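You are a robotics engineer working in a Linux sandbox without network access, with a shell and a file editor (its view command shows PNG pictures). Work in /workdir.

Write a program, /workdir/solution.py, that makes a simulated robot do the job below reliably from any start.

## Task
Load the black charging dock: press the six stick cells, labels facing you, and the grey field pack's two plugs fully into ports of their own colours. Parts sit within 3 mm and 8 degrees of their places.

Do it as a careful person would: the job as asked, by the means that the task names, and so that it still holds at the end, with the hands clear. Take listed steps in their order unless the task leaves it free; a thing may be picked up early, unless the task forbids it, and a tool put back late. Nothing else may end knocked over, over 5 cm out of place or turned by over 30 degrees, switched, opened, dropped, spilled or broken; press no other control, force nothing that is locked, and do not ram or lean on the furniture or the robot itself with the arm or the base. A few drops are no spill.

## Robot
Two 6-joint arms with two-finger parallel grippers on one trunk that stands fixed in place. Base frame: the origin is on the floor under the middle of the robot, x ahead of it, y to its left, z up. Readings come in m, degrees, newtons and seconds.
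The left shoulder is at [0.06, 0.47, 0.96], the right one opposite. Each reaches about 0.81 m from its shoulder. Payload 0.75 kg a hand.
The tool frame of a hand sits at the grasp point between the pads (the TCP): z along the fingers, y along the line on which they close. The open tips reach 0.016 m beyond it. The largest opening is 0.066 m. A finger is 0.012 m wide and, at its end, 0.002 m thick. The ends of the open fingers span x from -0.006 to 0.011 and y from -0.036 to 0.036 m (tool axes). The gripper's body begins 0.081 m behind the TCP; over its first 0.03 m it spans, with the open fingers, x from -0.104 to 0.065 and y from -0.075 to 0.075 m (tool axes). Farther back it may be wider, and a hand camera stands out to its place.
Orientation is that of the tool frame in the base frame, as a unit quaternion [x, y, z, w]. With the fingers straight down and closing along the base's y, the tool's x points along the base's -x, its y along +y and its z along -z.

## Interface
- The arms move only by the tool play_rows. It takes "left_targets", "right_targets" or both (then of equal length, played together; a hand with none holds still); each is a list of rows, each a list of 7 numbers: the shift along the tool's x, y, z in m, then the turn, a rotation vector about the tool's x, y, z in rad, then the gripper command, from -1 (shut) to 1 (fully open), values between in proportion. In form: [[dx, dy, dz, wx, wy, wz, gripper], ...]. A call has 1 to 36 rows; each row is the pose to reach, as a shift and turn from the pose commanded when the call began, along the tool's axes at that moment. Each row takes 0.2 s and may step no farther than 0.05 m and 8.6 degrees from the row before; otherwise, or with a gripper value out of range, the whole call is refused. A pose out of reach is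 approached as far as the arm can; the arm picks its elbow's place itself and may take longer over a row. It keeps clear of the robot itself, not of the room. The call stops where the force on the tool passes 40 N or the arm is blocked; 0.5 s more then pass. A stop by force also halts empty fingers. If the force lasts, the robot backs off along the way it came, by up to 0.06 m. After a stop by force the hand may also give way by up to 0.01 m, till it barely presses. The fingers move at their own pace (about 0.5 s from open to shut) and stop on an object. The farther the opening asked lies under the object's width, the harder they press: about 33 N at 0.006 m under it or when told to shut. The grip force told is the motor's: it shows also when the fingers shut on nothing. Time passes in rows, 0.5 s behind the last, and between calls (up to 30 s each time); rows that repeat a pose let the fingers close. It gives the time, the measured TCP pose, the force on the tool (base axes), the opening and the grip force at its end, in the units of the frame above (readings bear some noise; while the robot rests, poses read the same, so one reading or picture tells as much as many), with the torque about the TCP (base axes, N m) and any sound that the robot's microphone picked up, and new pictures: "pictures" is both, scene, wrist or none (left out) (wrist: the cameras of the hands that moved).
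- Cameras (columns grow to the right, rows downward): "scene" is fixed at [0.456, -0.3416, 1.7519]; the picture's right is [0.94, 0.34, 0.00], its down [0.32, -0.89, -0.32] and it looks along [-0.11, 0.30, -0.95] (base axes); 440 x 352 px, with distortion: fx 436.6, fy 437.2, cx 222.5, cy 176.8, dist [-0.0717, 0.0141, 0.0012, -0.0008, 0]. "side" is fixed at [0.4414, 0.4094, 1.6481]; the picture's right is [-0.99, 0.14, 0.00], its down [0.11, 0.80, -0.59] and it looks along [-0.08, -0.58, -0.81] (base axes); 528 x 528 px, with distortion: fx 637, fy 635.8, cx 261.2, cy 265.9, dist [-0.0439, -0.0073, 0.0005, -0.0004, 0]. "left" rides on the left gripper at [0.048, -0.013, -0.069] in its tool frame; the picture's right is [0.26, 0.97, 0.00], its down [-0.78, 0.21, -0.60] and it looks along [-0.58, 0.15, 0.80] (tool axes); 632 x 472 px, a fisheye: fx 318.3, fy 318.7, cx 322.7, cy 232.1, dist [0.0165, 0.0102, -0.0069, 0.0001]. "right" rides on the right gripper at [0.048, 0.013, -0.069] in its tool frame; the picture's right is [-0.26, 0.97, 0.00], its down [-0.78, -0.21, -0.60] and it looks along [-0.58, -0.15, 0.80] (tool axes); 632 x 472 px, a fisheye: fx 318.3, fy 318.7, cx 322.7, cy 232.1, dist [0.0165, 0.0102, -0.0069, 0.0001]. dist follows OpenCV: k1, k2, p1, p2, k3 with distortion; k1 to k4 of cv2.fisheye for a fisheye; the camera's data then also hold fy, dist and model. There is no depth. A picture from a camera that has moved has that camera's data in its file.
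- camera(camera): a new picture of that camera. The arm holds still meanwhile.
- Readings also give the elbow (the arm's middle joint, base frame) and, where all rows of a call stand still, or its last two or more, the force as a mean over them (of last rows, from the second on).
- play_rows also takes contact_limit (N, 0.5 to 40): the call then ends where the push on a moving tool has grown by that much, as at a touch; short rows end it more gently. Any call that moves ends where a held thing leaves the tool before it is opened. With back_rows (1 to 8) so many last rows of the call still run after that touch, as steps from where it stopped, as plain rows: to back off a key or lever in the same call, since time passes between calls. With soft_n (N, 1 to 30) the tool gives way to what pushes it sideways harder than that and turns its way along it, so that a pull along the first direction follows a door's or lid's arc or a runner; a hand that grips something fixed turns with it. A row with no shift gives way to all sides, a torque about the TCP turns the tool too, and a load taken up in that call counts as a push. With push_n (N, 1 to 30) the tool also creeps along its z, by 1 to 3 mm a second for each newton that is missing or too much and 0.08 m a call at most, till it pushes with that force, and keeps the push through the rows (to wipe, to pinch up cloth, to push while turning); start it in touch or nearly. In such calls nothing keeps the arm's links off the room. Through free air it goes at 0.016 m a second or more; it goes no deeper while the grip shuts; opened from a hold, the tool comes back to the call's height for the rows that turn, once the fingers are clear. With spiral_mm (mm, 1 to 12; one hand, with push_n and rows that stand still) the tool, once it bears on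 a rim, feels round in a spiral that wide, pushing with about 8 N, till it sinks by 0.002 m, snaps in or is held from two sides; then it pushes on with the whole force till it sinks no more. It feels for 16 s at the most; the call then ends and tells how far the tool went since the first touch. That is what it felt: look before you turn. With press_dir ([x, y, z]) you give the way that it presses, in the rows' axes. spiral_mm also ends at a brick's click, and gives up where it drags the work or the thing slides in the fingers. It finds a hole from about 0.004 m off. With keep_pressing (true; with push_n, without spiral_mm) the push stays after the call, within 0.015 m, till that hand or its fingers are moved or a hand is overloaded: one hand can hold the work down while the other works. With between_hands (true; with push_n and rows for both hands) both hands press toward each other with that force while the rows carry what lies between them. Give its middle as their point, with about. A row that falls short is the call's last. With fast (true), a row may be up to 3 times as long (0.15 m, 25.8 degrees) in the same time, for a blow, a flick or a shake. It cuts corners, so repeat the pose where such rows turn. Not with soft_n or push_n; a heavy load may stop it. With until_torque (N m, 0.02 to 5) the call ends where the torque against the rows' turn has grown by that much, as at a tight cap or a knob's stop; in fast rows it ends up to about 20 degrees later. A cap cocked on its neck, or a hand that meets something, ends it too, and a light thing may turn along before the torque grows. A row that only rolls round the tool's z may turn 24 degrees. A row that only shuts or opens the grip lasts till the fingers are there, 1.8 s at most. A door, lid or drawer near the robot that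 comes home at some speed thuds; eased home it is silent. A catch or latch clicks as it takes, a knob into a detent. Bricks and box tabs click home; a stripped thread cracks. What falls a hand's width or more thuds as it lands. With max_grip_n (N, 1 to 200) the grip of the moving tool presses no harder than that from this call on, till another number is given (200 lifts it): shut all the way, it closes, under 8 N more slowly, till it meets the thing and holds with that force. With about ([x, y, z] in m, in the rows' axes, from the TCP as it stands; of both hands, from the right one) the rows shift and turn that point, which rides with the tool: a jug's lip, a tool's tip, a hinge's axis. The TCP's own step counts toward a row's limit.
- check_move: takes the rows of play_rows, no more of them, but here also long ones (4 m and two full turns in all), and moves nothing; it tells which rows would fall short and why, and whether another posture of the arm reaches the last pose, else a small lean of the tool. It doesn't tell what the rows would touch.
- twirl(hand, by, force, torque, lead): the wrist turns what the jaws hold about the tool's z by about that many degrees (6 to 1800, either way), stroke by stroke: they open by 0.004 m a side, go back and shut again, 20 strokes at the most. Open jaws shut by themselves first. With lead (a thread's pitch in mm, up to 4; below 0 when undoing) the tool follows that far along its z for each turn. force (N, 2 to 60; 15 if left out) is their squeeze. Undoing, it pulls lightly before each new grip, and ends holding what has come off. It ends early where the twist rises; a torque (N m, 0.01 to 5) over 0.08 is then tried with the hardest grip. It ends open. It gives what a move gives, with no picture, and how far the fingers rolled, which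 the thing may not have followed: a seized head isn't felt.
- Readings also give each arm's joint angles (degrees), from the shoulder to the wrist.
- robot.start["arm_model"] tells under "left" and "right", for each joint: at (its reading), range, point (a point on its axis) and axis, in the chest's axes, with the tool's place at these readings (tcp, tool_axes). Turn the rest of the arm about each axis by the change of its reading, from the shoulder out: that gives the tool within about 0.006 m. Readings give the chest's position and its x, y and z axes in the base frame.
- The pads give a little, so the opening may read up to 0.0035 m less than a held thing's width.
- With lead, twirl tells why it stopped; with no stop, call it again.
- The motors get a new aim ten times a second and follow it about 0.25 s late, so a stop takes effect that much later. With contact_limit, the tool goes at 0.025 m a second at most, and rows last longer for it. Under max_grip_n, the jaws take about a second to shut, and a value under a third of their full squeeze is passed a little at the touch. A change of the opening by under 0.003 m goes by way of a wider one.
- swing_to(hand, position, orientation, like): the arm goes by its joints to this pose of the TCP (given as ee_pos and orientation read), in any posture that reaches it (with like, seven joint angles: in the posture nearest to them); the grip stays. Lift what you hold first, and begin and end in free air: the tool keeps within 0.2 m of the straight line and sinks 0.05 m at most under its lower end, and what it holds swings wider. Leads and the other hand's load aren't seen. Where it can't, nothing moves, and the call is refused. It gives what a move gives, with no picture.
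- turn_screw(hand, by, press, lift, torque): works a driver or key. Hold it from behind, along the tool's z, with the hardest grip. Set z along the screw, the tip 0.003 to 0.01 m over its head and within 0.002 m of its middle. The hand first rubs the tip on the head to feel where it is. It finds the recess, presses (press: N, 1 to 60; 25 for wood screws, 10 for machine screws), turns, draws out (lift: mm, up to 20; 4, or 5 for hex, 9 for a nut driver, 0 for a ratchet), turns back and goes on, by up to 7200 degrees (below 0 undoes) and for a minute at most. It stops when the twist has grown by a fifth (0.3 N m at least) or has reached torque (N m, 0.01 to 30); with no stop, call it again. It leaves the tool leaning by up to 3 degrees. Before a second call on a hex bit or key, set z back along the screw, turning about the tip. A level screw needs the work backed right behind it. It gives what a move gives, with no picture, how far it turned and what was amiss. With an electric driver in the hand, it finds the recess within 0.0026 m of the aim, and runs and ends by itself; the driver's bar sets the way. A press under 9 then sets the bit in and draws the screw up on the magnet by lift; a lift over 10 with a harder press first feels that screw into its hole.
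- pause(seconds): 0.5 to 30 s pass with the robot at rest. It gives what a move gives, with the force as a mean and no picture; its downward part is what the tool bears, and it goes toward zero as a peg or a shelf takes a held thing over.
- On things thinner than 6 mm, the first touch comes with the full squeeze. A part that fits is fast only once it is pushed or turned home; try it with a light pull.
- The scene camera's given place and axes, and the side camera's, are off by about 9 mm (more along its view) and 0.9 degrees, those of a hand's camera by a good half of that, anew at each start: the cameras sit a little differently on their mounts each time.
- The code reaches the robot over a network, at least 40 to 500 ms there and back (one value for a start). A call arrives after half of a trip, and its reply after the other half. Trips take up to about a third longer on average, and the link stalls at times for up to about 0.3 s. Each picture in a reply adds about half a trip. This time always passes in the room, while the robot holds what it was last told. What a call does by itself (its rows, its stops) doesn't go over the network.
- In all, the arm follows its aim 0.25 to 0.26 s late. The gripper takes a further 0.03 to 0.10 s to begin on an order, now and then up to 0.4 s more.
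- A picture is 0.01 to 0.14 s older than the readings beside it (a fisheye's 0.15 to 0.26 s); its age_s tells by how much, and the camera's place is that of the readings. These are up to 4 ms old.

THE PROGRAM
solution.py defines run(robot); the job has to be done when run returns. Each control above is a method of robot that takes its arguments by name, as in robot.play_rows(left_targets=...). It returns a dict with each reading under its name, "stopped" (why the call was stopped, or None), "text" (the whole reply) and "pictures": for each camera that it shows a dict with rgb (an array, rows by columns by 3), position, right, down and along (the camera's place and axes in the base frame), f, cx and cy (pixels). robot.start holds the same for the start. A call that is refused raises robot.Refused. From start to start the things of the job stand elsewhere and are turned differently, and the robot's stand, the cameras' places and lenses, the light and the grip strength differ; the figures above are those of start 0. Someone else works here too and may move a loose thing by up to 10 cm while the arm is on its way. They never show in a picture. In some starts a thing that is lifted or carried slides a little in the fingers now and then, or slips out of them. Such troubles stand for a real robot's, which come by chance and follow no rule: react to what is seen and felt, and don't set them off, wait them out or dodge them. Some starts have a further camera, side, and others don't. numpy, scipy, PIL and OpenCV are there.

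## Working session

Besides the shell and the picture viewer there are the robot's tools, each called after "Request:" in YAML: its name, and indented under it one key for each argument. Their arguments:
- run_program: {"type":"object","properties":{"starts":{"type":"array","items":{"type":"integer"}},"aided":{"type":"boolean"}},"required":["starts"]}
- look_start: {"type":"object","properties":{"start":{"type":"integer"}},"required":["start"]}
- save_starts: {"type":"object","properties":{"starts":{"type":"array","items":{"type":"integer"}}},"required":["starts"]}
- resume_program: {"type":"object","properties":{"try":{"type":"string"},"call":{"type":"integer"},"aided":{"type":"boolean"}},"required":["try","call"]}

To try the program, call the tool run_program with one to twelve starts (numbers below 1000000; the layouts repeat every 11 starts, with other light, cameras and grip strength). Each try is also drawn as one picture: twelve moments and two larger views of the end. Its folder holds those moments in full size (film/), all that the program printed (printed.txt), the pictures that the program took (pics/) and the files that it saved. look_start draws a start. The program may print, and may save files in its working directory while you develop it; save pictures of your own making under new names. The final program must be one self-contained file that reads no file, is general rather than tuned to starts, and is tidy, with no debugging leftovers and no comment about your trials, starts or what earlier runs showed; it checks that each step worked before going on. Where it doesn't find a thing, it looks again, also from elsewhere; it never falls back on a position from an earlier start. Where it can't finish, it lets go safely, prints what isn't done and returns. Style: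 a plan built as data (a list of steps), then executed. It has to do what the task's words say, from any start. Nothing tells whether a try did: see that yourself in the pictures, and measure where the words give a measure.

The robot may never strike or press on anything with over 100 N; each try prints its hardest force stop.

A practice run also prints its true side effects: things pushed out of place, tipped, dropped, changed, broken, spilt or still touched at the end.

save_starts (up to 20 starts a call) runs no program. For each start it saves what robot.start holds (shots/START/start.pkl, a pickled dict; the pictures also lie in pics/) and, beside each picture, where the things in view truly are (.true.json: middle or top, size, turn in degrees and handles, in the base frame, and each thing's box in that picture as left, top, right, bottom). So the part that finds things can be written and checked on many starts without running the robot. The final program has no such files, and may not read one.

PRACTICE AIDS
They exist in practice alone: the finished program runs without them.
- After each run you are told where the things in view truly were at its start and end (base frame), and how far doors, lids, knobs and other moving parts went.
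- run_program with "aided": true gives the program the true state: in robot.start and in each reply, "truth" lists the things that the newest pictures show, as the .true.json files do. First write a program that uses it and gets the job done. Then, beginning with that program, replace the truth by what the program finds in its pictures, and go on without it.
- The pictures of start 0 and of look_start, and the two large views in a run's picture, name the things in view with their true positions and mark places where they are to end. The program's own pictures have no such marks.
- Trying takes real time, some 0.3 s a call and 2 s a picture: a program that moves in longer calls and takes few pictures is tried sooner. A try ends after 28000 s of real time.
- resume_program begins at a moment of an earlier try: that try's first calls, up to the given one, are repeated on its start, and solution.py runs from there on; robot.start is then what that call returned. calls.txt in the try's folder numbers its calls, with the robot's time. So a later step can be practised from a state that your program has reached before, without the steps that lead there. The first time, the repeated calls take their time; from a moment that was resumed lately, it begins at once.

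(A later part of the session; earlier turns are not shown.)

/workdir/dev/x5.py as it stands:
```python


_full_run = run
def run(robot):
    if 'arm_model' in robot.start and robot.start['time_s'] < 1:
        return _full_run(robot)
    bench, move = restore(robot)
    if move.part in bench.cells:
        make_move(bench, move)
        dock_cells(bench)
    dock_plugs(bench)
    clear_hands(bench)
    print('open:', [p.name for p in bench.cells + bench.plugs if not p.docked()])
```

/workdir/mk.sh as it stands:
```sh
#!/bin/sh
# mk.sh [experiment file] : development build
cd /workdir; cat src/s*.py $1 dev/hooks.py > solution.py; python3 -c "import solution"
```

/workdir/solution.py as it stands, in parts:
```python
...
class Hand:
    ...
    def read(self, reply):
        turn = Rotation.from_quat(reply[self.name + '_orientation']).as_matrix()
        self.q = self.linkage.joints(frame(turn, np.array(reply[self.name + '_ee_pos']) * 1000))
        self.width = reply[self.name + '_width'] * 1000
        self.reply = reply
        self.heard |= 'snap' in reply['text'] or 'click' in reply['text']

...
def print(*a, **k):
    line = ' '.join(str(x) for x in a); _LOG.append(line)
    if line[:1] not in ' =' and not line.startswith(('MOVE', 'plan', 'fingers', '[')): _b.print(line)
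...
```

```bash
cd /workdir && cat src/s8_steps.py
```

```text
# ---------------------------------------------------------------- taking and inserting

SHOULDER = np.radians([0, 1, 0, 0, 0, 0])


def confirm(bench, part, hand):
    """See whether a part is still about where it was, and refine its pose."""
    view, held_fast = bench.look(hand), part.site and part in bench.cells
    pose, share = bench.refit(part, [view], part.pose, (0.02, 0.02, 0.04, 0.6, 0.6, 1.0) if held_fast else (0.06, 0.06, 0.08, 1.5, 1.5, 0.7))
    print('    confirm', round(share, 2), untwist(inverse(part.pose) @ pose))
    if share < 0.45:
        moved = bench.refit(part, [view], part.pose, (0.1, 0.1, 0.15, 4, 4, 2))
        print('    confirm wide', round(moved[1], 2), untwist(inverse(part.pose) @ moved[0]))
        pose, share = moved if moved[1] > 0.6 else (pose, share)
    found = share > (0.42 if part in bench.cells else 0.3)
    if found:
        part.pose = pose
    return found


def check_load(bench, hand):
    """See that the hand still holds its part; True if it has not slid since the last look."""
    before = hand.part.grasp
    if not bench.look(hand).holds:
        raise Setback(f'the {hand.part.name} is not seen in the hand')
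    return np.linalg.norm((hand.part.grasp - before)[:3, 3]) < 2.5


def draw_back(hand, distance):
    hand.glide([hand.tool() @ shift(0, 0, -distance)], 16.0)


def close_in(hand, grasp, tool):
    """Bring the open fingers to a tool pose that they are nearly at; False if they don't get there."""
    for allowed in (3, 3.5, 4.5):
        hand.play([hand.aim + SHOULDER * np.degrees(hand.steer(grasp.pad, carry(tool, grasp.pad), 2))] * 2)
        print('    grasp error', untwist(inverse(tool) @ hand.tool())[3:])
        if np.linalg.norm((hand.tool() - tool)[:3, 3]) < allowed:
            return True
        hand.glide([shift(0, 0, 7) @ tool, shift(0, 0, 3) @ tool])
    return False


def come_near(bench, part, hand, grasp):
    """Open the fingers for a grasp and come along them to a little way before it."""
    hand.opening, tool = grasp.width + grasp.gap, part.pose @ grasp.tool
    bench.travel(hand, tool @ shift(0, 0, -part.back_off))
    if part.back_off > 30:
        hand.glide([tool @ shift(0, 0, -30)], 16.0)


def lift(hand, part, grasp):
    rise = 15 + (part.site.clear if part.site else 15)
    hand.part, hand.pad, part.site = part, grasp.pad, None
    part.grasp = inverse(hand.tool() @ hand.mount()) @ part.pose
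    hand.glide([shift(0, 0, rise) @ hand.tool()])


def take(bench, part, hand, grasp):
    """Grasp a part and lift it clear."""
    def give_up(reason):
        hand.grip(grasp.width + grasp.gap)
        draw_back(hand, part.back_off)
        part.lose(part.pose)
        raise Setback(reason)

    come_near(bench, part, hand, grasp)
    for back in (12, 0):
        if (back or part in bench.plugs or not part.site) and not confirm(bench, part, hand):
            give_up(f'the {part.name} is not where it was')
        tool = part.pose @ grasp.tool
        if hand.slack(tool) < 4 or bench.clearance(hand, tool, hand.opening, but=part) < -2:
            give_up(f'the {part.name} has moved out of reach')
        hand.glide([shift(0, 0, 2) @ tool @ shift(0, 0, -back)])
    if not close_in(hand, grasp, tool):
        give_up(f'the hand did not get to the {part.name}')
    hand.grip(0)
    print('    width', hand.width)
    if not grasp.width - 3 < hand.width < grasp.width + 1:
        give_up(f'the fingers missed the {part.name}')
    lift(hand, part, grasp)
    check_load(bench, hand)


def draw_out(bench, plug, hand, grasp, goal):
    """Pinch a loose plug's lead and lead the plug to where there is more room."""
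    plug.drawn, tool = plug.drawn + 1, plug.pose @ grasp.tool
    come_near(bench, plug, hand, grasp)
    bench.look(hand)
    hand.glide([shift(0, 0, 2) @ tool])
    close_in(hand, grasp, tool)
    hand.grip(0)
    print('    width', hand.width)
    lift(hand, plug, grasp)
    hand.cover_fingers(v := hand.picture()); bench.lock(hand, v)  # DEV
    lay_down(bench, hand, goal)


def can_insert(bench, hand, seat):
    """Whether the hand has reach and room at a seat, holding its part as it does."""
    tool = hand.carrying_to(seat)
    return all(hand.slack(pose) > 4 and bench.clearance(hand, pose, hand.width + 2) > -1.5
               for pose in (tool, shift(0, 0, 30) @ tool))


def hover(bench, hand, site, turn):
    """Hold the part's nose just over a site's hole, starting anew whenever it slides in the fingers."""
    for _ in range(5):
        seat = bench.seat(site, turn)
        if not can_insert(bench, hand, seat):
            break
        over = hand.carrying_to(seat @ shift(0, 0, site.clear + 20))
        if np.linalg.norm((over - hand.tool())[:3, 3]) > 30 or np.abs(hand.joints(over) - hand.q).max() > 0.15 or not hand.in_step:
            bench.travel(hand, over)
            if not check_load(bench, hand):
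                continue
        mouth = hand.joints(hand.carrying_to(seat @ shift(0, 0, site.catch)))
        floor = hand.tool(mouth)[2, 3] - site.catch + site.clear
        hand.go([hand.raised(hand.q, floor + 14)] + [hand.raised(mouth, floor + 14)] * 2 + [hand.raised(mouth, floor + 3.5)], 5.0)
        if check_load(bench, hand):
            return bench.seat(site, turn)
    raise Setback(f'the {hand.part.name} lies badly in the hand')


def feel_for_hole(hand, site, seat, start):
    """Set the nose lightly on the rim, start mm ahead of the hole, and wag it back, then forward, until it is in."""
    nose, mouth = hand.nose(), carry(seat, (0, 0, site.catch))
    sideways = unit(hand.tool()[:3, 1] * (1, 1, 0))
    axes = np.array([np.cross(sideways, Z), sideways, Z])
    way = np.degrees(hand.steer(nose, mouth + start * axes[0]))
    hand.play([hand.aim + SHOULDER * (way + 0.3)] * 3, 1.5)
    slopes, strains = hand.levers(nose)
    supple = np.diag([1, 0, 1, 1, 1, 1]) @ strains          # the shoulder sticks too much for fine moves
    steps, strains = supple @ np.linalg.inv(slopes @ supple) @ axes[:2].T, strains @ axes.T
    rest, origin = hand.aim, axes[:2] @ (carry(hand.tool(), nose) - mouth)
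    sweep = iter(start + np.r_[np.arange(0, -2.6, -0.5), np.arange(-2.6, 3.3, 0.45)])
    pull, drags, push, rim, goal = 0, {1: 0.7, -1: -0.7}, 1.0, -np.inf, None
    for side in itertools.cycle((1, -1)):
        x, y, z = axes @ (carry(hand.tool(), nose) - mouth)
        print('    feel', np.array([x, y, z]), np.degrees(hand.q - hand.aim), goal, round(pull, 1), round(drags[-side], 1), push)
        rim = max(rim, z)
        if hand.heard or z < np.clip(rim, 0.5, 1.0) - 2:
            return True
        if z < np.clip(rim, -0.5, 0.6) - 0.55:
            push, pull, drags[side], goal = push + 1, 0, 0.6 * side, (x, y + 0.5 * side)
        else:
            if goal:
                pull = np.clip(pull + 0.3 * (goal[0] - x), -3, 3)
                drags[-side] = np.clip(drags[-side] + 0.35 * (goal[1] - y), -3.5, 3.5)
            goal = next(sweep, None), 0.9 * side
        if goal[0] is None or abs(x - start) > 5 or abs(y) > 4 or z > 4 or push > 7 or not hand.in_step:
            return False
        strain = strains @ (pull, drags[side], -push)
        aim = rest + steps @ (goal - origin) + strain
        aim[1] = hand.q[1] + strain[1]
        hand.play([aim] * 2)


def press(hand, site, seat):
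    """Push the held part straight down until it snaps in, or sits in the rack; its height over the seat."""
    lowest, hardest = (0.8, 6) if site.on == 'rack' else (-1.5, 17)
    entry, (_, strains) = carry(inverse(seat), hand.load()[:3, 3]), hand.levers(hand.nose())
    for force in itertools.count(2):
        place = carry(inverse(seat), hand.load()[:3, 3])
        print('    press', place, np.degrees(hand.q - hand.aim), force - 1)
        if hand.heard or place[2] < lowest or force > hardest or np.linalg.norm((place - entry)[:2]) > 3 or not hand.in_step:
            return place[2]
        upright = hand.joints(hand.carrying_to(seat @ shift(*entry[:2], place[2])))
        hand.play([upright - hand.SAG + hand.DRAG * (0, 1, 0, 0, 0, 0) - strains @ Z * force])


def let_go(hand, pose):
    """Ease the push, stand the held part upright, open the fingers and draw back."""
    part = hand.part
    hand.play([hand.q - hand.SAG + 0.8 * SHOULDER] * 2)
    pinch = carry(inverse(hand.mount() @ part.grasp), hand.pad)
    hand.steer(hand.pad, carry(pose, pinch), 2)
    hand.grip(hand.width + LEAVING_GAP + 0.5)
    hand.part, part.grasp, part.pose = None, None, pose
    draw_back(hand, part.back_off)


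def check_seat(bench, part, site, turn, views, height):
    """See that a part sits in a site; it was left at about this height over the seat."""
    seat = bench.seat(site, turn)
    fits = [bench.refit(part, views, seat @ shift(0, 0, z), (0.04, 0.04, 0.04, 0.4, 0.4, 1.2), pivot=4)
            for z in span(0, max(height, 3), 3)]
    part.pose, share = max(fits, key=lambda found: found[1])
    print('    seated', part.name, site.name, round(share, 2), untwist(inverse(seat) @ part.pose)[3:], round(lean_of(part.pose), 1))
    if share < 0.4 or (part.pose - seat)[2, 3] > sitting_height(site):
        part.lose(seat)
        raise Setback(f'the {part.name} does not sit in {site.name}')
    part.site, part.turn = site, turn


def insert(bench, hand, site, turn):
    """Carry the held part to a site, press it home, let go and see that it sits there."""
    part = hand.part
    for start in (-0.6, -1.6, 0, -2.2, 0.6):
        seat, hand.heard = hover(bench, hand, site, turn), False
        if feel_for_hole(hand, site, seat, start - 0.6 * (part in bench.plugs)):
            height = press(hand, site, seat)
            if hand.heard or height < sitting_height(site):
                let_go(hand, seat @ shift(0, 0, max(height, 0) * (site.on == 'rack')))
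                return check_seat(bench, part, site, turn, [bench.look(hand)], height)
        hand.glide([shift(0, 0, 8) @ hand.carrying_to(seat @ shift(0, 0, site.clear))])
    raise Setback(f'the {part.name} found no way into {site.name}')


def let_fall(hand):
    part, hand.part = hand.part, None
    hand.grip(max(hand.width + LEAVING_GAP + 2, 14))
    part.lose(hand.tool() @ hand.mount() @ part.grasp)
    draw_back(hand, part.back_off - 15)
    hand.go([hand.raised(hand.q, 130)])


def lay_down(bench, hand, pose):
    """Bring the tool down to a pose just over the table and let go there."""
    bench.travel(hand, shift(0, 0, 20) @ pose)
    hand.glide([pose])
    let_fall(hand)


def resting_place(bench, hand):
    """A tool pose that holds its part just over a free piece of the table."""
    body = hand.part.box.moved(hand.mount() @ hand.part.grasp).skin(10)
    near = open_place(bench, hand.part, hand.load()[:3, 3])[:2] if hand.part in bench.plugs else (-185, 80)
    places = sorted(grid((-185, -160, -80), range(-60, 391, 15)), key=lambda place: np.linalg.norm(place - near))
    for place, tilt, heading in itertools.product(places, (10, 30), (0, -45, 45, -90, 90)):
        pose = tilted(heading, tilt)
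        points = carry(pose, np.vstack([body, hand_points(round(hand.width))]))
        pose[:3, 3] = *place - carry(pose, body).mean(0)[:2], 3 - points[:, 2].min()
        if hand.slack(pose) > 10 and gaps(points + pose[:3, 3], bench.boxes() + bench.UNSEEN).min() > 15:
            return pose
    return hand.tool()


def free_hand(bench, hand):
    """After a setback, bring a held part to any site that it can still reach, or else put it down."""
    if hand.holds():
        spots = [spot for spot in bench.free_spots(hand.part) if can_insert(bench, hand, bench.seat(*spot))]
        for spot in spots[:1] + spots[1:][-1:]:
            try:
                if hand.holds():
                    insert(bench, hand, *spot)
            except Setback as setback:
                print(f'Setback: {setback}.')
    if hand.holds():
        lay_down(bench, hand, resting_place(bench, hand))
    elif hand.part:
        let_fall(hand)


def make_move(bench, move):
    """Carry out a move; True if the part now sits where the plan expects it."""
    DEV['tag'] = getattr(move, 'site', None) and move.site.name or 'pull'; checkpoint(bench, move); print('== ', move.part.name, DEV['tag'], 'call', DEV['n'], move.hand.name, 'side', move.grasp.side, 'tilt', round(180 - lean_of(move.grasp.tool)), move.grasp.pad[2], move.grasp.gap, 'hazard', round(hazard(bench, move.part, move.grasp), 2), 't', move.hand.reply['time_s'])
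    part, hand, grasp = move[:3]
    tool = part.pose @ grasp.tool
    try:
        if isinstance(move, Pull):
            draw_out(bench, *move)
        else:
            take(bench, part, hand, grasp)
            if move.site.on == 'table':
                lay_down(bench, hand, hand.carrying_to(bench.seat(move.site, move.turn)))
            else:
                insert(bench, hand, move.site, move.turn)
    except Setback as setback:
        print(f'Setback: {setback}.')
        part.failures.append(tool)
        free_hand(bench, hand)
        return False
    return part.site is not None


def waiting(parts):
    return [part for part in parts if part.pose is not None and not part.docked()]


def load_cells(bench):
    """Dock the cells, looking and planning anew after each setback."""
    for _ in range(12):
        for cell in bench.cells:
            if cell.pose is None:
                seek(bench, cell)
        moves = Planner(bench, waiting(bench.cells)).solve() if waiting(bench.cells) else []
        if not moves:
            return
        for move in moves:
            if not make_move(bench, move):
                break


def load_plugs(bench):
    """Dock the plugs, looking and planning anew before each move, since it shifts the leads."""
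    for _ in range(14):
        if not all(plug.docked() for plug in bench.plugs):
            find_plugs(bench)
        moves = plug_move(bench, waiting(bench.plugs)) if waiting(bench.plugs) else []
        if not moves:
            return
        make_move(bench, moves[0])
```

```bash
cd /workdir && cat src/s6_loose.py src/s7_planner.py
```

```text
# ---------------------------------------------------------------- finding loose things

SEARCH_SIGHTS = [(0, 20, 280), (-70, 40, 250), (60, 40, 250), (-20, 50, 280)]     # heading, lean, distance
LEADS = {'yellow': (1.7, -LIGHT, 'dark'), 'white': (0.95, HUE['red'], 'rosy')}     # radius, tone, tint
LEAD_STEP = 1.75
FIRST_SOUGHT = (-130, 220, 0)
SEARCH_OFFSETS = [(0, 0, 10), (-80, -20, 10), (80, 20, 10), (0, 130, 10), (0, -130, 10)]


def find_pack(bench, views):
    """Fit the field pack where it last lay, or else seek it by its dark label with yellow print."""
    known = [] if bench.pack is None else [np.r_[bench.pack[:3, 3], np.radians(heading_of(bench.pack))]]
    sought = (find(view, pack_probes(), (-20, 300, 0), (150, 150), [0], 3.0, range(0, 180, 4))[1] for view in views)
    targets = [Target(view, pack_edges(), lambda x, view=view: inverse(view.pose) @ level(*x)) for view in views]
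    for place in itertools.chain(known, sought):
        result = track(targets, place, np.diag([4, 4, 0.7, 0.06]))
        print('    pack', place, result.state, agreement(result))
        if agreement(result) > 0.55:
            bench.pack = level(*result.state)
            return


def lead_ends(hull):
    """The ends of a thin cloud of points, and the ways along it from there."""
    ways = np.array([hull[near].mean(0) for near in cKDTree(hull).query_ball_point(hull, 9)]) - hull
    ends = best_apart(np.linalg.norm(ways, axis=1), hull, 6, 12)
    return np.array([hull[ends], ways[ends]])


class Hunt:
    """The search for a loose part in a few views, first by its tints and then by its edges."""

    def __init__(self, bench, part, views):
        self.bench, self.part, self.views, self.boxes = bench, part, views, bench.boxes(but=part)
        self.pivot = part.probes[0][2][0]
        known = [SOCKET.grown(1.5), block((-9, -10, DECK), (9, 190, DECK + 0.1))]
        known += [other.box.grown(1).moved(other.pose) for other in bench.standing() if other is not part]
        known += [] if bench.pack is None else [block((-17, -40, 26), (17, 40, 28)).moved(bench.pack)]
        self.layers = [(view.without(known), tints(view.image)) for view in views]
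        for view, maps in self.layers:
            maps['white'] *= 1 - np.float32(0.7) * view.without(self.boxes).mask

    def unblocked(self, points):
        return [np.min([box.entry(view.pose[:3, 3], points) for box in self.boxes], 0) > 1 for view in self.views]

    def share(self, points, tint, weights):
        """A tint at points, as a mean over the views that show them."""
        total = count = 0
        for (view, maps), weight in zip(self.layers, weights):
            pixels = view.project(points)
            shown = view.shows(pixels) * weight
            total, count = total + shown * sample(maps[tint], pixels), count + shown
        return total / np.maximum(count, 2.3)

    def rate(self, noses, axes):
        """How well the tints fit the part with its nose and axis so, up to 1; it must rest on something."""
        length, probes = self.part.box.high[2], self.part.probes
        weights = self.unblocked(noses + axes * length * 0.7)
        score = sum(weight * self.share(noses + z * axes, tint, weights) for tint, weight, zs in probes for z in zs)
        air = np.array([[end[:, 2], np.min([box.distance(end) for box in self.boxes], 0)]
                        for end in (noses + axes * z for z in (3, length / 2, length - 3))])
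        return (score / sum(weight * len(zs) for _, weight, zs in probes if weight > 0)
                - (air[1:, 1].min(0) < 1) - np.clip((air.min((0, 1)) - 9) / 25, 0, 0.3))

    def guesses(self, middle, reach):
        """The likeliest poses in a region, all but their roll."""
        tint, chance = self.part.probes[0][0], np.random.default_rng(0)
        seeds = grid(*[span(c - reach, c + reach, 1.7) for c in middle[:2]], span(-20, 52, 1.7))
        seeds = np.vstack([some[self.share(some, tint, [1] * len(self.views)) > 0.3] for some in np.array_split(seeds, 20)])
        seeds = seeds[np.min([zone.distance(seeds) for zone in self.bench.UNSEEN], 0) > 40]
        shares = self.share(seeds, tint, self.unblocked(seeds))
        top = np.clip(np.sort(shares)[-10:].min(initial=1), 0.5, 0.9)
        hulls = [seeds[shares > least * top] for least in (0.85, 0.69) if (shares > least * top).sum() > 3]
        if not hulls:
            return []
        seeds, axes, play = hulls[-1], 0 * hulls[-1] + 0.5 * Z, 1.2
        if self.pivot > self.part.box.high[2]:
            (seeds, axes), play = np.concatenate([lead_ends(hull) for hull in hulls], 1), 0.2
        picks = chance.integers(len(seeds), size=min(40000, 200 * len(seeds)))
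        seeds, axes = seeds[picks], unit(axes[picks] + chance.normal(size=(len(picks), 3)))
        for scatter, count in ((1, 24), (0.5, 16), (0, 5)):
            scores = self.rate(seeds - self.pivot * axes, axes)
            kept = best_apart(scores, np.c_[seeds, 8 * axes], 5, count)
            seeds, axes = (np.repeat(rows[kept], 300 if scatter else 1, 0) for rows in (seeds, axes))
            seeds = seeds + chance.normal(0, play * scatter, seeds.shape)
            axes = unit(axes + chance.normal(0, 0.12 * scatter, axes.shape))
        print('    axes', scores[kept], seeds[0], axes[0])
        return [frame(Rotation.align_vectors([axis], [Z])[0].as_matrix(), seed - self.pivot * axis)
                for score, seed, axis in zip(scores[kept], seeds, axes) if score > max(0.2, scores.max() - 0.25)]

    def fits(self, guess, rolls, spread, count):
        """The part fitted from several rolls: quality and pose, the best first."""
        found = []
        for roll in rolls:
            pose, share = self.bench.refit(self.part, self.views, guess @ spin(Z, roll), spread, count, self.pivot)
            found.append(((2 * share + self.rate(pose[None, :3, 3], pose[None, :3, 2])[0]) / 3, pose))
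        return sorted(found, key=lambda fitted: -fitted[0])

    def best(self, middle, reach, hints=()):
        """The best fit's quality, by how much it beats the part rolled half round, and its pose."""
        if not self.views:
            return 0, 0, None
        found = [self.fits(guess, range(0, 180, 45), (0.17, 0.17, 0.2, 1.0, 1.0, 1.3), 2)[0] for guess in self.guesses(middle, reach)]
        found += [self.fits(hint, (0,), (0.17, 0.17, 0.2, 2.5, 2.5, 1.3), 3)[0] for hint in hints]
        print('    fit', [round(float(f[0]), 2) for f in found])
        if not found:
            return 0, 0, None
        _, pose = max(found, key=lambda fitted: fitted[0])
        (quality, pose), (rival, _) = self.fits(pose, (0, 180), (0.06, 0.06, 0.1, 0.7, 0.7, 0.7), 2)
        return quality, quality - rival, pose


def trace_lead(bench, plug, views):
    """Points along a plug's lead from its top, found by keeping the curves that look most like a cord in the views."""
    radius, tone, tint = LEADS[plug.kind]
    maps = [tints(view.image)[tint] for view in views]
    boxes, chance = bench.boxes(but=plug), np.random.default_rng(0)
    curves, ways, scores = carry(plug.pose, [[(0, 0, plug.box.high[2] + 1)]]), plug.pose[None, :3, 2], np.zeros(1)
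    best = 0, curves[0]
    for _ in range(55):
        picks = chance.integers(len(curves), size=3000)
        turned = unit(ways[picks] + chance.normal(0, 0.2, (len(picks), 3)))
        points = curves[picks, -1] + 2 * LEAD_STEP * turned
        total = count = 0
        for view, shade in zip(views, maps):
            pixels, eye = view.project(points), view.pose[:3, 3]
            across = view.project(points + radius * unit(np.cross(turned, points - eye))) - pixels
            colours = sample(view.image, pixels + np.multiply.outer((0, -1, 1), across + 2.7 * unit(across)))
            ridges = (colours[0] - colours[1:]) @ tone / (colours[1:, :, 3].max(0) + 25)
            clear = view.shows(pixels) & (np.min([box.entry(eye, points) for box in boxes[:4]], 0) > 1)
            total, count = total + clear * (np.clip(ridges, 0, 0.3).mean(0) + 0.2 * sample(shade, pixels) - 0.25), count + clear
        gains = 3 * total / (count + 3) - 0.08 - 0.5 * ((turned - ways[picks]) ** 2).sum(1) - (np.abs(points[:, 2] - 36) > 58)
        kept = best_apart(scores[picks] + gains, np.c_[points, 3 * turned], 0.9, 70)
        curves = np.concatenate([curves[picks[kept]], points[kept, None]], 1)
        ways, scores = turned[kept], (scores[picks] + gains)[kept]
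        best = max(best, (scores[0], curves[0]), key=lambda found: found[0])
    twice = np.repeat(best[1], 2, 0)
    return (twice[1:] + twice[:-1]) / 2


def glances(bench, target, sights):
    views = [glance(bench, target, *sight) for sight in sights]
    return [view for view in views if view]


def study(bench, part, pose):
    """Look closely at a part from its corners and from above; True once its pose is clear."""
    middle, views, hints = np.minimum(carry(pose, (0, 0, part.box.high[2] / 2)), (np.inf, np.inf, 55)), [], [pose]
    upright = lean_of(pose) < 60
    headings = sorted((heading_of(pose) * upright + np.arange(45, 400, 90) + 180) % 360 - 180, key=lambda h: abs(h + 25))
    part.site, part.pose = None, pose
    for sights in ([(h, 45, 160) for h in sorted(headings[:3])] + [(0, 12, 190)],
                   [(headings[0] + h, 40, 165) for h in (-35, 35)],
                   [(headings[1] + h, 58, 175) for h in (-30, 25)]):
        views += glances(bench, middle, sights)
        if part in bench.plugs:
            find_pack(bench, views)
        quality, margin, pose = Hunt(bench, part, views).best(middle, 25 + part.box.high[2] / 2, hints)
        print('    study', part.name, round(quality, 2), round(margin, 2), None if pose is None else (pose[:3, 3], round(lean_of(pose)), round(heading_of(pose))))
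        if quality < 0.3 or quality > 0.62 and (margin > 0.05 or part.kind == 'white'):
            break
        hints = [hints[0], pose]
    if quality < 0.52:
        part.lose(part.pose)
        return False
    part.pose = pose
    for site, turn in bench.free_spots(part):
        off = untwist(inverse(bench.seat(site, turn)) @ pose)
        if np.linalg.norm(off[3:5]) < 2.5 and off[5] < sitting_height(site) and np.linalg.norm(off[:3]) < (0.4 if site.on == 'rack' else 0.2):
            part.site, part.turn = site, turn
    bench.views += views
    return True


def sitting_height(site):
    """How far over its seat a part may be and still count as sitting in a site."""
    return site.catch - 2.5 if site.on == 'rack' else 1.8


def seek(bench, part):
    """Find a loose part, first about where it was last seen and then farther off."""
    last_seen = part.last_seen
    if last_seen is not None and study(bench, part, last_seen):
        return
    for middle in (FIRST_SOUGHT if last_seen is None else last_seen[:3, 3] * (1, 1, 0)) + np.array(SEARCH_OFFSETS):
        views = glances(bench, middle, SEARCH_SIGHTS)
        if part in bench.plugs:
            find_pack(bench, views)
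        quality, _, pose = Hunt(bench, part, views).best(middle, 170)
        print('    seek', part.name, round(quality, 2), None if pose is None else pose[:3, 3])
        if quality > 0.42 and study(bench, part, pose):
            return
    part.last_seen = last_seen
    print(f'The {part.name} was not found.')


def find_plugs(bench):
    """Take a fresh look at the plugs that are not docked, and trace both leads."""
    bench.views = []
    for plug in bench.plugs:
        if plug.docked():
            bench.views += glances(bench, plug.pose[:3, 3] + (-20, 20, 40), [(-60, 35, 190), (0, 45, 190)])
        else:
            plug.lose(plug.last_seen if plug.pose is None else plug.pose)
            seek(bench, plug)
    for plug in bench.plugs:
        plug.lead = trace_lead(bench, plug, bench.views) if plug.pose is not None and bench.views else np.zeros((0, 3))
    DEV.setdefault('leads', []).append(([v.call for v in bench.views], [p.pose for p in bench.plugs], [p.lead for p in bench.plugs]))


# ---------------------------------------------------------------- planning the moves

# tool is the tool's pose in the part's frame, pad the point of the tool that meets the part's axis,
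# and gap how much wider than the part the fingers come.
Grasp = namedtuple('Grasp', 'tool pad side width cost gap', defaults=(10,))
Move = namedtuple('Move', 'part hand grasp site turn')
Pull = namedtuple('Pull', 'part hand grasp goal')       # a plug is drawn by its lead until the tool is at goal
EFFORT = {'dock': 1, 'rack': 1.8, 'table': 4}
LEAVING_GAP = 4         # how much wider than a part the fingers leave it
LEAD_REACH = 165        # how far from the pack a lead can be led out and stay slack


def grasps(part):
    for (height, depth, tilts, cost), side in itertools.product(part.pinches, (0, 90, 180, 270)):
        pad, width = np.array([3.2, 0, depth]), 2 * part.box.high[0 if side % 180 else 1]
        for tilt in tilts:
            yield Grasp(shift(0, 0, height) @ tilted(side, tilt) @ shift(*-pad), pad, side, width,
                        cost + ((tilt - 42) / 40) ** 2 + 0.15 * (side != 0))


def strain(hand, tool, back_off):
    """The cost of an arm's nearness to its limits as it comes to a tool pose and lifts from there."""
    slack = min(hand.slack(pose) for pose in (tool, tool @ shift(0, 0, -back_off), shift(0, 0, 30) @ tool))
    return np.inf if slack < 9 else (max(0, 28 - slack) / 20) ** 2


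def brushed(lead, poses, widths):
    """How nearly the hand meets each point of a lead at these tool poses and openings, from 0 to 1."""
    points = np.vstack([carry(inverse(pose), lead) for pose in poses])
    near = np.min([hand_tree(round(width)).query(points, distance_upper_bound=5)[0] for width in widths], 0)
    return np.clip(1 - near.reshape(len(poses), len(lead)).min(0) / 5, 0, 1)


def fouling(bench, plug, pose, tool, widths):
    """How much of the other lead the hand and a plug meet on their way straight up or down."""
    lead, lifts = bench.other_lead(plug), [shift(0, 0, up) for up in span(0, 60, 10)]
    near = np.min([plug.box.moved(lift @ pose).distance(lead) for lift in lifts], 0)
    return np.maximum(brushed(lead, [lift @ tool for lift in lifts], widths), np.clip(1 - near / 5, 0, 1))


def hazard(bench, part, grasp):
    """The risk that a grasp fails as before, tips a plug by its lead or hooks the other lead; 1 is much."""
    tool, opening = part.pose @ grasp.tool, grasp.width + grasp.gap
    risk = sum(0.6 * np.exp(-((untwist(inverse(failed) @ tool) / np.repeat((0.45, 30), 3)) ** 2).sum()) for failed in part.failures)
    if part in bench.cells:
        return risk
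    way = [tool @ shift(0, 0, -back) for back in span(0, part.back_off, 12)]
    way += [shift(0, 0, up) @ way[-1] for up in span(12, 72, 12)]
    own = brushed(part.lead, way, [opening]) + 0.2 * brushed(part.lead, [tool], [opening - grasp.gap / 2])
    other = np.maximum(brushed(bench.other_lead(part), way, [opening]), fouling(bench, part, part.pose, tool, (0, grasp.width, opening)))
    return risk + own @ np.exp(-np.arange(len(own)) * LEAD_STEP / 90) / (8 if part.site else 3) + other.sum() / 5


class Planner:
    """Finds the cheapest moves that bring parts to their ports, by way of the rack or the table where needed."""

    def __init__(self, bench, wanted, daring=np.inf):
        self.bench, self.wanted, self.daring, self.parts = bench, wanted, daring, bench.standing()
        self.shapes = {part.kind: part for part in wanted}
        sites = bench.sites + TABLE_SITES * any(part.site is None for part in wanted)
        self.spots = [(site, turn, bench.seat(site, turn), self.shapes[kind].box) for site in sites
                      for kind in sorted(set(site.takes) & set(self.shapes))[:1] for turn in site.turns]
        self.goals = range(len(self.spots))
        self.start = tuple(range(len(self.spots), len(self.spots) + len(self.parts)))
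        self.spots += [(part.site, part.turn, part.pose, part.box) for part in self.parts]
        self.fixed = bench.boxes()[:-len(self.parts)] + bench.ground()
        self.grasps = {kind: list(grasps(part)) for kind, part in self.shapes.items()}
        self.room, self.stance, self.offers, self.to_go = map(
            functools.lru_cache(None), (self.room, self.stance, self.offers, self.to_go))

    def room(self, kind, spot, index, gap):
        """The cost of a grasp's nearness to fixed things and leads, and of a part at each other spot."""
        grasp, (site, _, pose, body) = self.grasps[kind][index]._replace(gap=gap), self.spots[spot]
        tool, points = pose @ grasp.tool, hand_points(round(grasp.width + gap))
        points = np.vstack([carry(tool @ shift(0, 0, -back), points) for back in span(0, self.shapes[kind].back_off, 24)])
        if site and site.on == 'table':
            points = np.vstack([points, carry(pose, body.skin(5))])
        fixed = gaps(points, self.fixed, 10).min()
        if fixed < (1.5 if site else 0.3):
            return np.inf, None
        if spot in self.goals:
            risk = 0 if kind in HUE else fouling(self.bench, self.shapes[kind], pose, tool, [grasp.width + gap]).sum() / 30
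        else:
            risk = hazard(self.bench, self.parts[spot - len(self.goals)], grasp)
            if risk > self.daring and not site:
                return np.inf, None
        boxes = [box.moved(place) for _, _, place, box in self.spots]
        eye, axis = carry(tool, EYE), carry(pose, np.outer((0.12, 0.3, 0.48), Z) * body.high[2])
        hiding = np.array([np.mean(box.grown(3).entry(eye, axis) < 1) for box in boxes])
        others = gaps(points, boxes, 8)
        costs = np.where(others < 1, np.inf, 0.008 * (8 - others) ** 2 + hiding * (2.5 if gap == LEAVING_GAP else 0.6))
        costs[[i == spot or site is not None and other[0] == site for i, other in enumerate(self.spots)]] = 0
        return 0.05 * max(0, 8 - fixed) + 4 * risk, costs

    def stance(self, kind, spot, index, hand):
        return strain(hand, self.spots[spot][2] @ self.grasps[kind][index].tool, self.shapes[kind].back_off)

    def offers(self, kind, source, goal):
        """The ways to move a part between two spots: cost, cost per occupied spot, hand and grasp."""
        found, site, (origin, _, pose, _) = [], self.spots[goal][0], self.spots[source]
        if kind not in site.takes or site == origin or origin and site.on == 'table':
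            return found
        for hand, (index, grasp) in itertools.product(self.bench.hands, enumerate(self.grasps[kind])):
            cost = EFFORT[site.on] + grasp.cost + self.stance(kind, source, index, hand) + self.stance(kind, goal, index, hand)
            for gap in (10,) if kind in HUE or source in self.goals else (10, 24):
                if cost < np.inf and (lean_of(pose) > 45 or grasp.pad[2] < 12) and self.room(kind, source, index, gap)[0] < np.inf:
                    (take, near_source), (leave, near_goal) = self.room(kind, source, index, gap), self.room(kind, goal, index, LEAVING_GAP)
                    if leave < np.inf:
                        found.append((cost + take + leave + 0.02 * (gap - 10), near_source + near_goal, hand, grasp._replace(gap=gap)))
        return found

    def to_go(self, kind, spot, moves=4):
        """The least cost of docking a part from a spot if no other part were in the way."""
        site = self.spots[spot][0]
        if site and site.on == 'dock':
            return 0
        return min((offer[0] + self.to_go(kind, goal, moves - 1) for goal in self.goals if moves
                    for offer in self.offers(kind, spot, goal)), default=np.inf)

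    def solve(self):
        """The moves that dock the most of the wanted parts."""
        movable = [i for i, part in enumerate(self.parts)
                   if part in self.wanted and 0 < self.to_go(part.kind, self.start[i]) < np.inf]
        order, closed, best = itertools.count(), set(), (np.inf, [])
        queue = [(0, next(order), 0, self.start, [])]
        while queue and len(closed) < 3000 and best[0]:
            _, _, cost, state, moves = heapq.heappop(queue)
            layout = frozenset(zip((part.kind for part in self.parts), state))
            if layout in closed:
                continue
            closed.add(layout)
            open_parts = [i for i in movable if self.to_go(self.parts[i].kind, state[i])]
            best = min(best, (len(open_parts), moves), key=lambda found: found[0])
            taken = {self.spots[spot][0] for spot in state}
            for i, goal in itertools.product(open_parts, self.goals):
                part, (site, turn, _, _), rest = self.parts[i], self.spots[goal], list(state[:i] + state[i + 1:])
                ways = [(price + near[rest].sum(), hand, grasp)
                        for price, near, hand, grasp in (self.offers(part.kind, state[i], goal) if site not in taken else [])]
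                price, hand, grasp = min(ways, key=lambda way: way[0], default=(np.inf, None, None))
                after = (*state[:i], goal, *state[i + 1:])
                price += cost + 0.05 * bool(moves and moves[-1].hand is not hand)
                promise = price + 1.3 * sum(self.to_go(self.parts[k].kind, after[k]) for k in movable) if hand else np.inf
                if promise < np.inf:
                    heapq.heappush(queue, (promise, next(order), price, after, moves + [Move(part, hand, grasp, site, turn)]))
        print('plan', len(closed), round(cost, 2))
        return best[1]


def outlet(bench, plug):
    """Where a plug's lead leaves the pack."""
    if bench.pack is None:
        return plug.lead[-1] if len(plug.lead) else np.add(FIRST_SOUGHT, (65, 40, 0))
    return min(carry(bench.pack, [(0, PACK.low[1], 14), (0, PACK.high[1], 14)]), key=lambda end: end[0])


def open_place(bench, plug, now):
    """A new place on the table for a plug, with room round it and its lead drawn out clear of the other."""
    start, places = outlet(bench, plug), grid(span(-185, -110, 15), span(100, 420, 10), [10])
    other = np.vstack([bench.other_lead(plug), start])[:, :2]
    cord = np.linspace(start, places, 9)[4:, :, :2]
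    room = np.min([box.distance(places) for box in bench.boxes(but=plug)], 0)
    crossing = cKDTree(other).query(cord)[0].min(0)
    bearing = np.degrees(np.arctan2(*(start - places)[:, 1::-1].T)) - (5 if plug is bench.plugs[0] else -35)
    costs = (np.maximum(0, 45 - room) + 0.5 * np.maximum(0, 30 - crossing) + 0.6 * np.abs(bearing)
             + 0.5 * np.abs(np.linalg.norm(places - start, axis=1) - 125)
             + np.maximum(0, 35 - np.linalg.norm((places - now)[:, :2], axis=1)))
    return places[costs.argmin()] * (1, 1, 0)


def pulls(bench, plug, daring):
    """The ways to draw a plug out to an open place by its lead, with their costs."""
    lead, pad, start = plug.lead, np.array([3.2, 0, 8]), outlet(bench, plug)
    body = carry(plug.pose, plug.box.skin(30))
    way = open_place(bench, plug, plug.pose[:3, 3]) - (*body.mean(0)[:2], body[:, 2].min() - 2)
    for k, heading, tilt in itertools.product(range(8, min(len(lead) - 3, 60), 2), range(0, 360, 20), range(-30, 51, 20)):
        tool = shift(*lead[k]) @ tilted(heading, tilt) @ shift(*-pad)
        _, across, along = np.abs(unit(lead[k + 3] - lead[k - 3]) @ tool[:3, :3])
        if across > 0.3 or along > 0.75:
            continue
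        out = lead[k] + way - start
        goal = start + out * min(1, (LEAD_REACH - k * LEAD_STEP) / np.linalg.norm(out[:2]))
        goal[2] = np.clip(lead[k, 2] + way[2], 35, 70)
        goals = [shift(*goal) @ tilted(heading + turn, tilt) @ shift(*-pad) for turn in (0, -30, 30)]
        strains = [(strain(hand, tool, plug.back_off) + strain(hand, end, plug.back_off) + 0.2 * (end is not goals[0]), hand, end)
                   for hand in bench.hands for end in goals]
        cost, hand, end = min(strains, key=lambda option: option[0])
        grasp = Grasp(inverse(plug.pose) @ tool, pad, 0, 2, 0, 16)
        if cost < np.inf and min(bench.clearance(hand, pose, 18) for pose in (tool, tool @ shift(0, 0, -35), end)) > 3:
            risk = hazard(bench, plug, grasp)
            if risk < daring:
                yield cost + 4 * risk + across + along + k * LEAD_STEP / 40, Pull(plug, hand, grasp, end)


def plug_move(bench, plugs):
    """The next move for the first of these plugs; if none is safe, a plug is drawn out, or else more is dared."""
    for more in (0, 1, 3):
        moves = Planner(bench, plugs[:1], 1 + 0.4 * plugs[0].drawn + more).solve()
        offers = [] if moves else [(cost + 1.5 * plug.drawn + plugs.index(plug), pull) for plug in plugs if not plug.site
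                                   for cost, pull in pulls(bench, plug, 1 + more)]
        if moves or offers:
            return moves[:1] or [min(offers, key=lambda offer: offer[0])[1]]
    return Planner(bench, plugs).solve()[:1]
```

```bash
cd /workdir && ./mk.sh dev/x5.py && python -c "import ast;ast.parse(open('solution.py').read());import importlib.util as u;s=u.spec_from_file_location('s','solution.py');m=u.module_from_spec(s);s.loader.exec_module(m);print('ok')" && tail -5 mon.txt; free -m; python -m pyflakes solution.py 2>/dev/null | head
```

```text
ok
               total        used        free      shared  buff/cache   available
Mem:            3984         383        3398          13         434        3600
Swap:              0           0           0tail: cannot open 'mon.txt' for reading: No such file or directory
```

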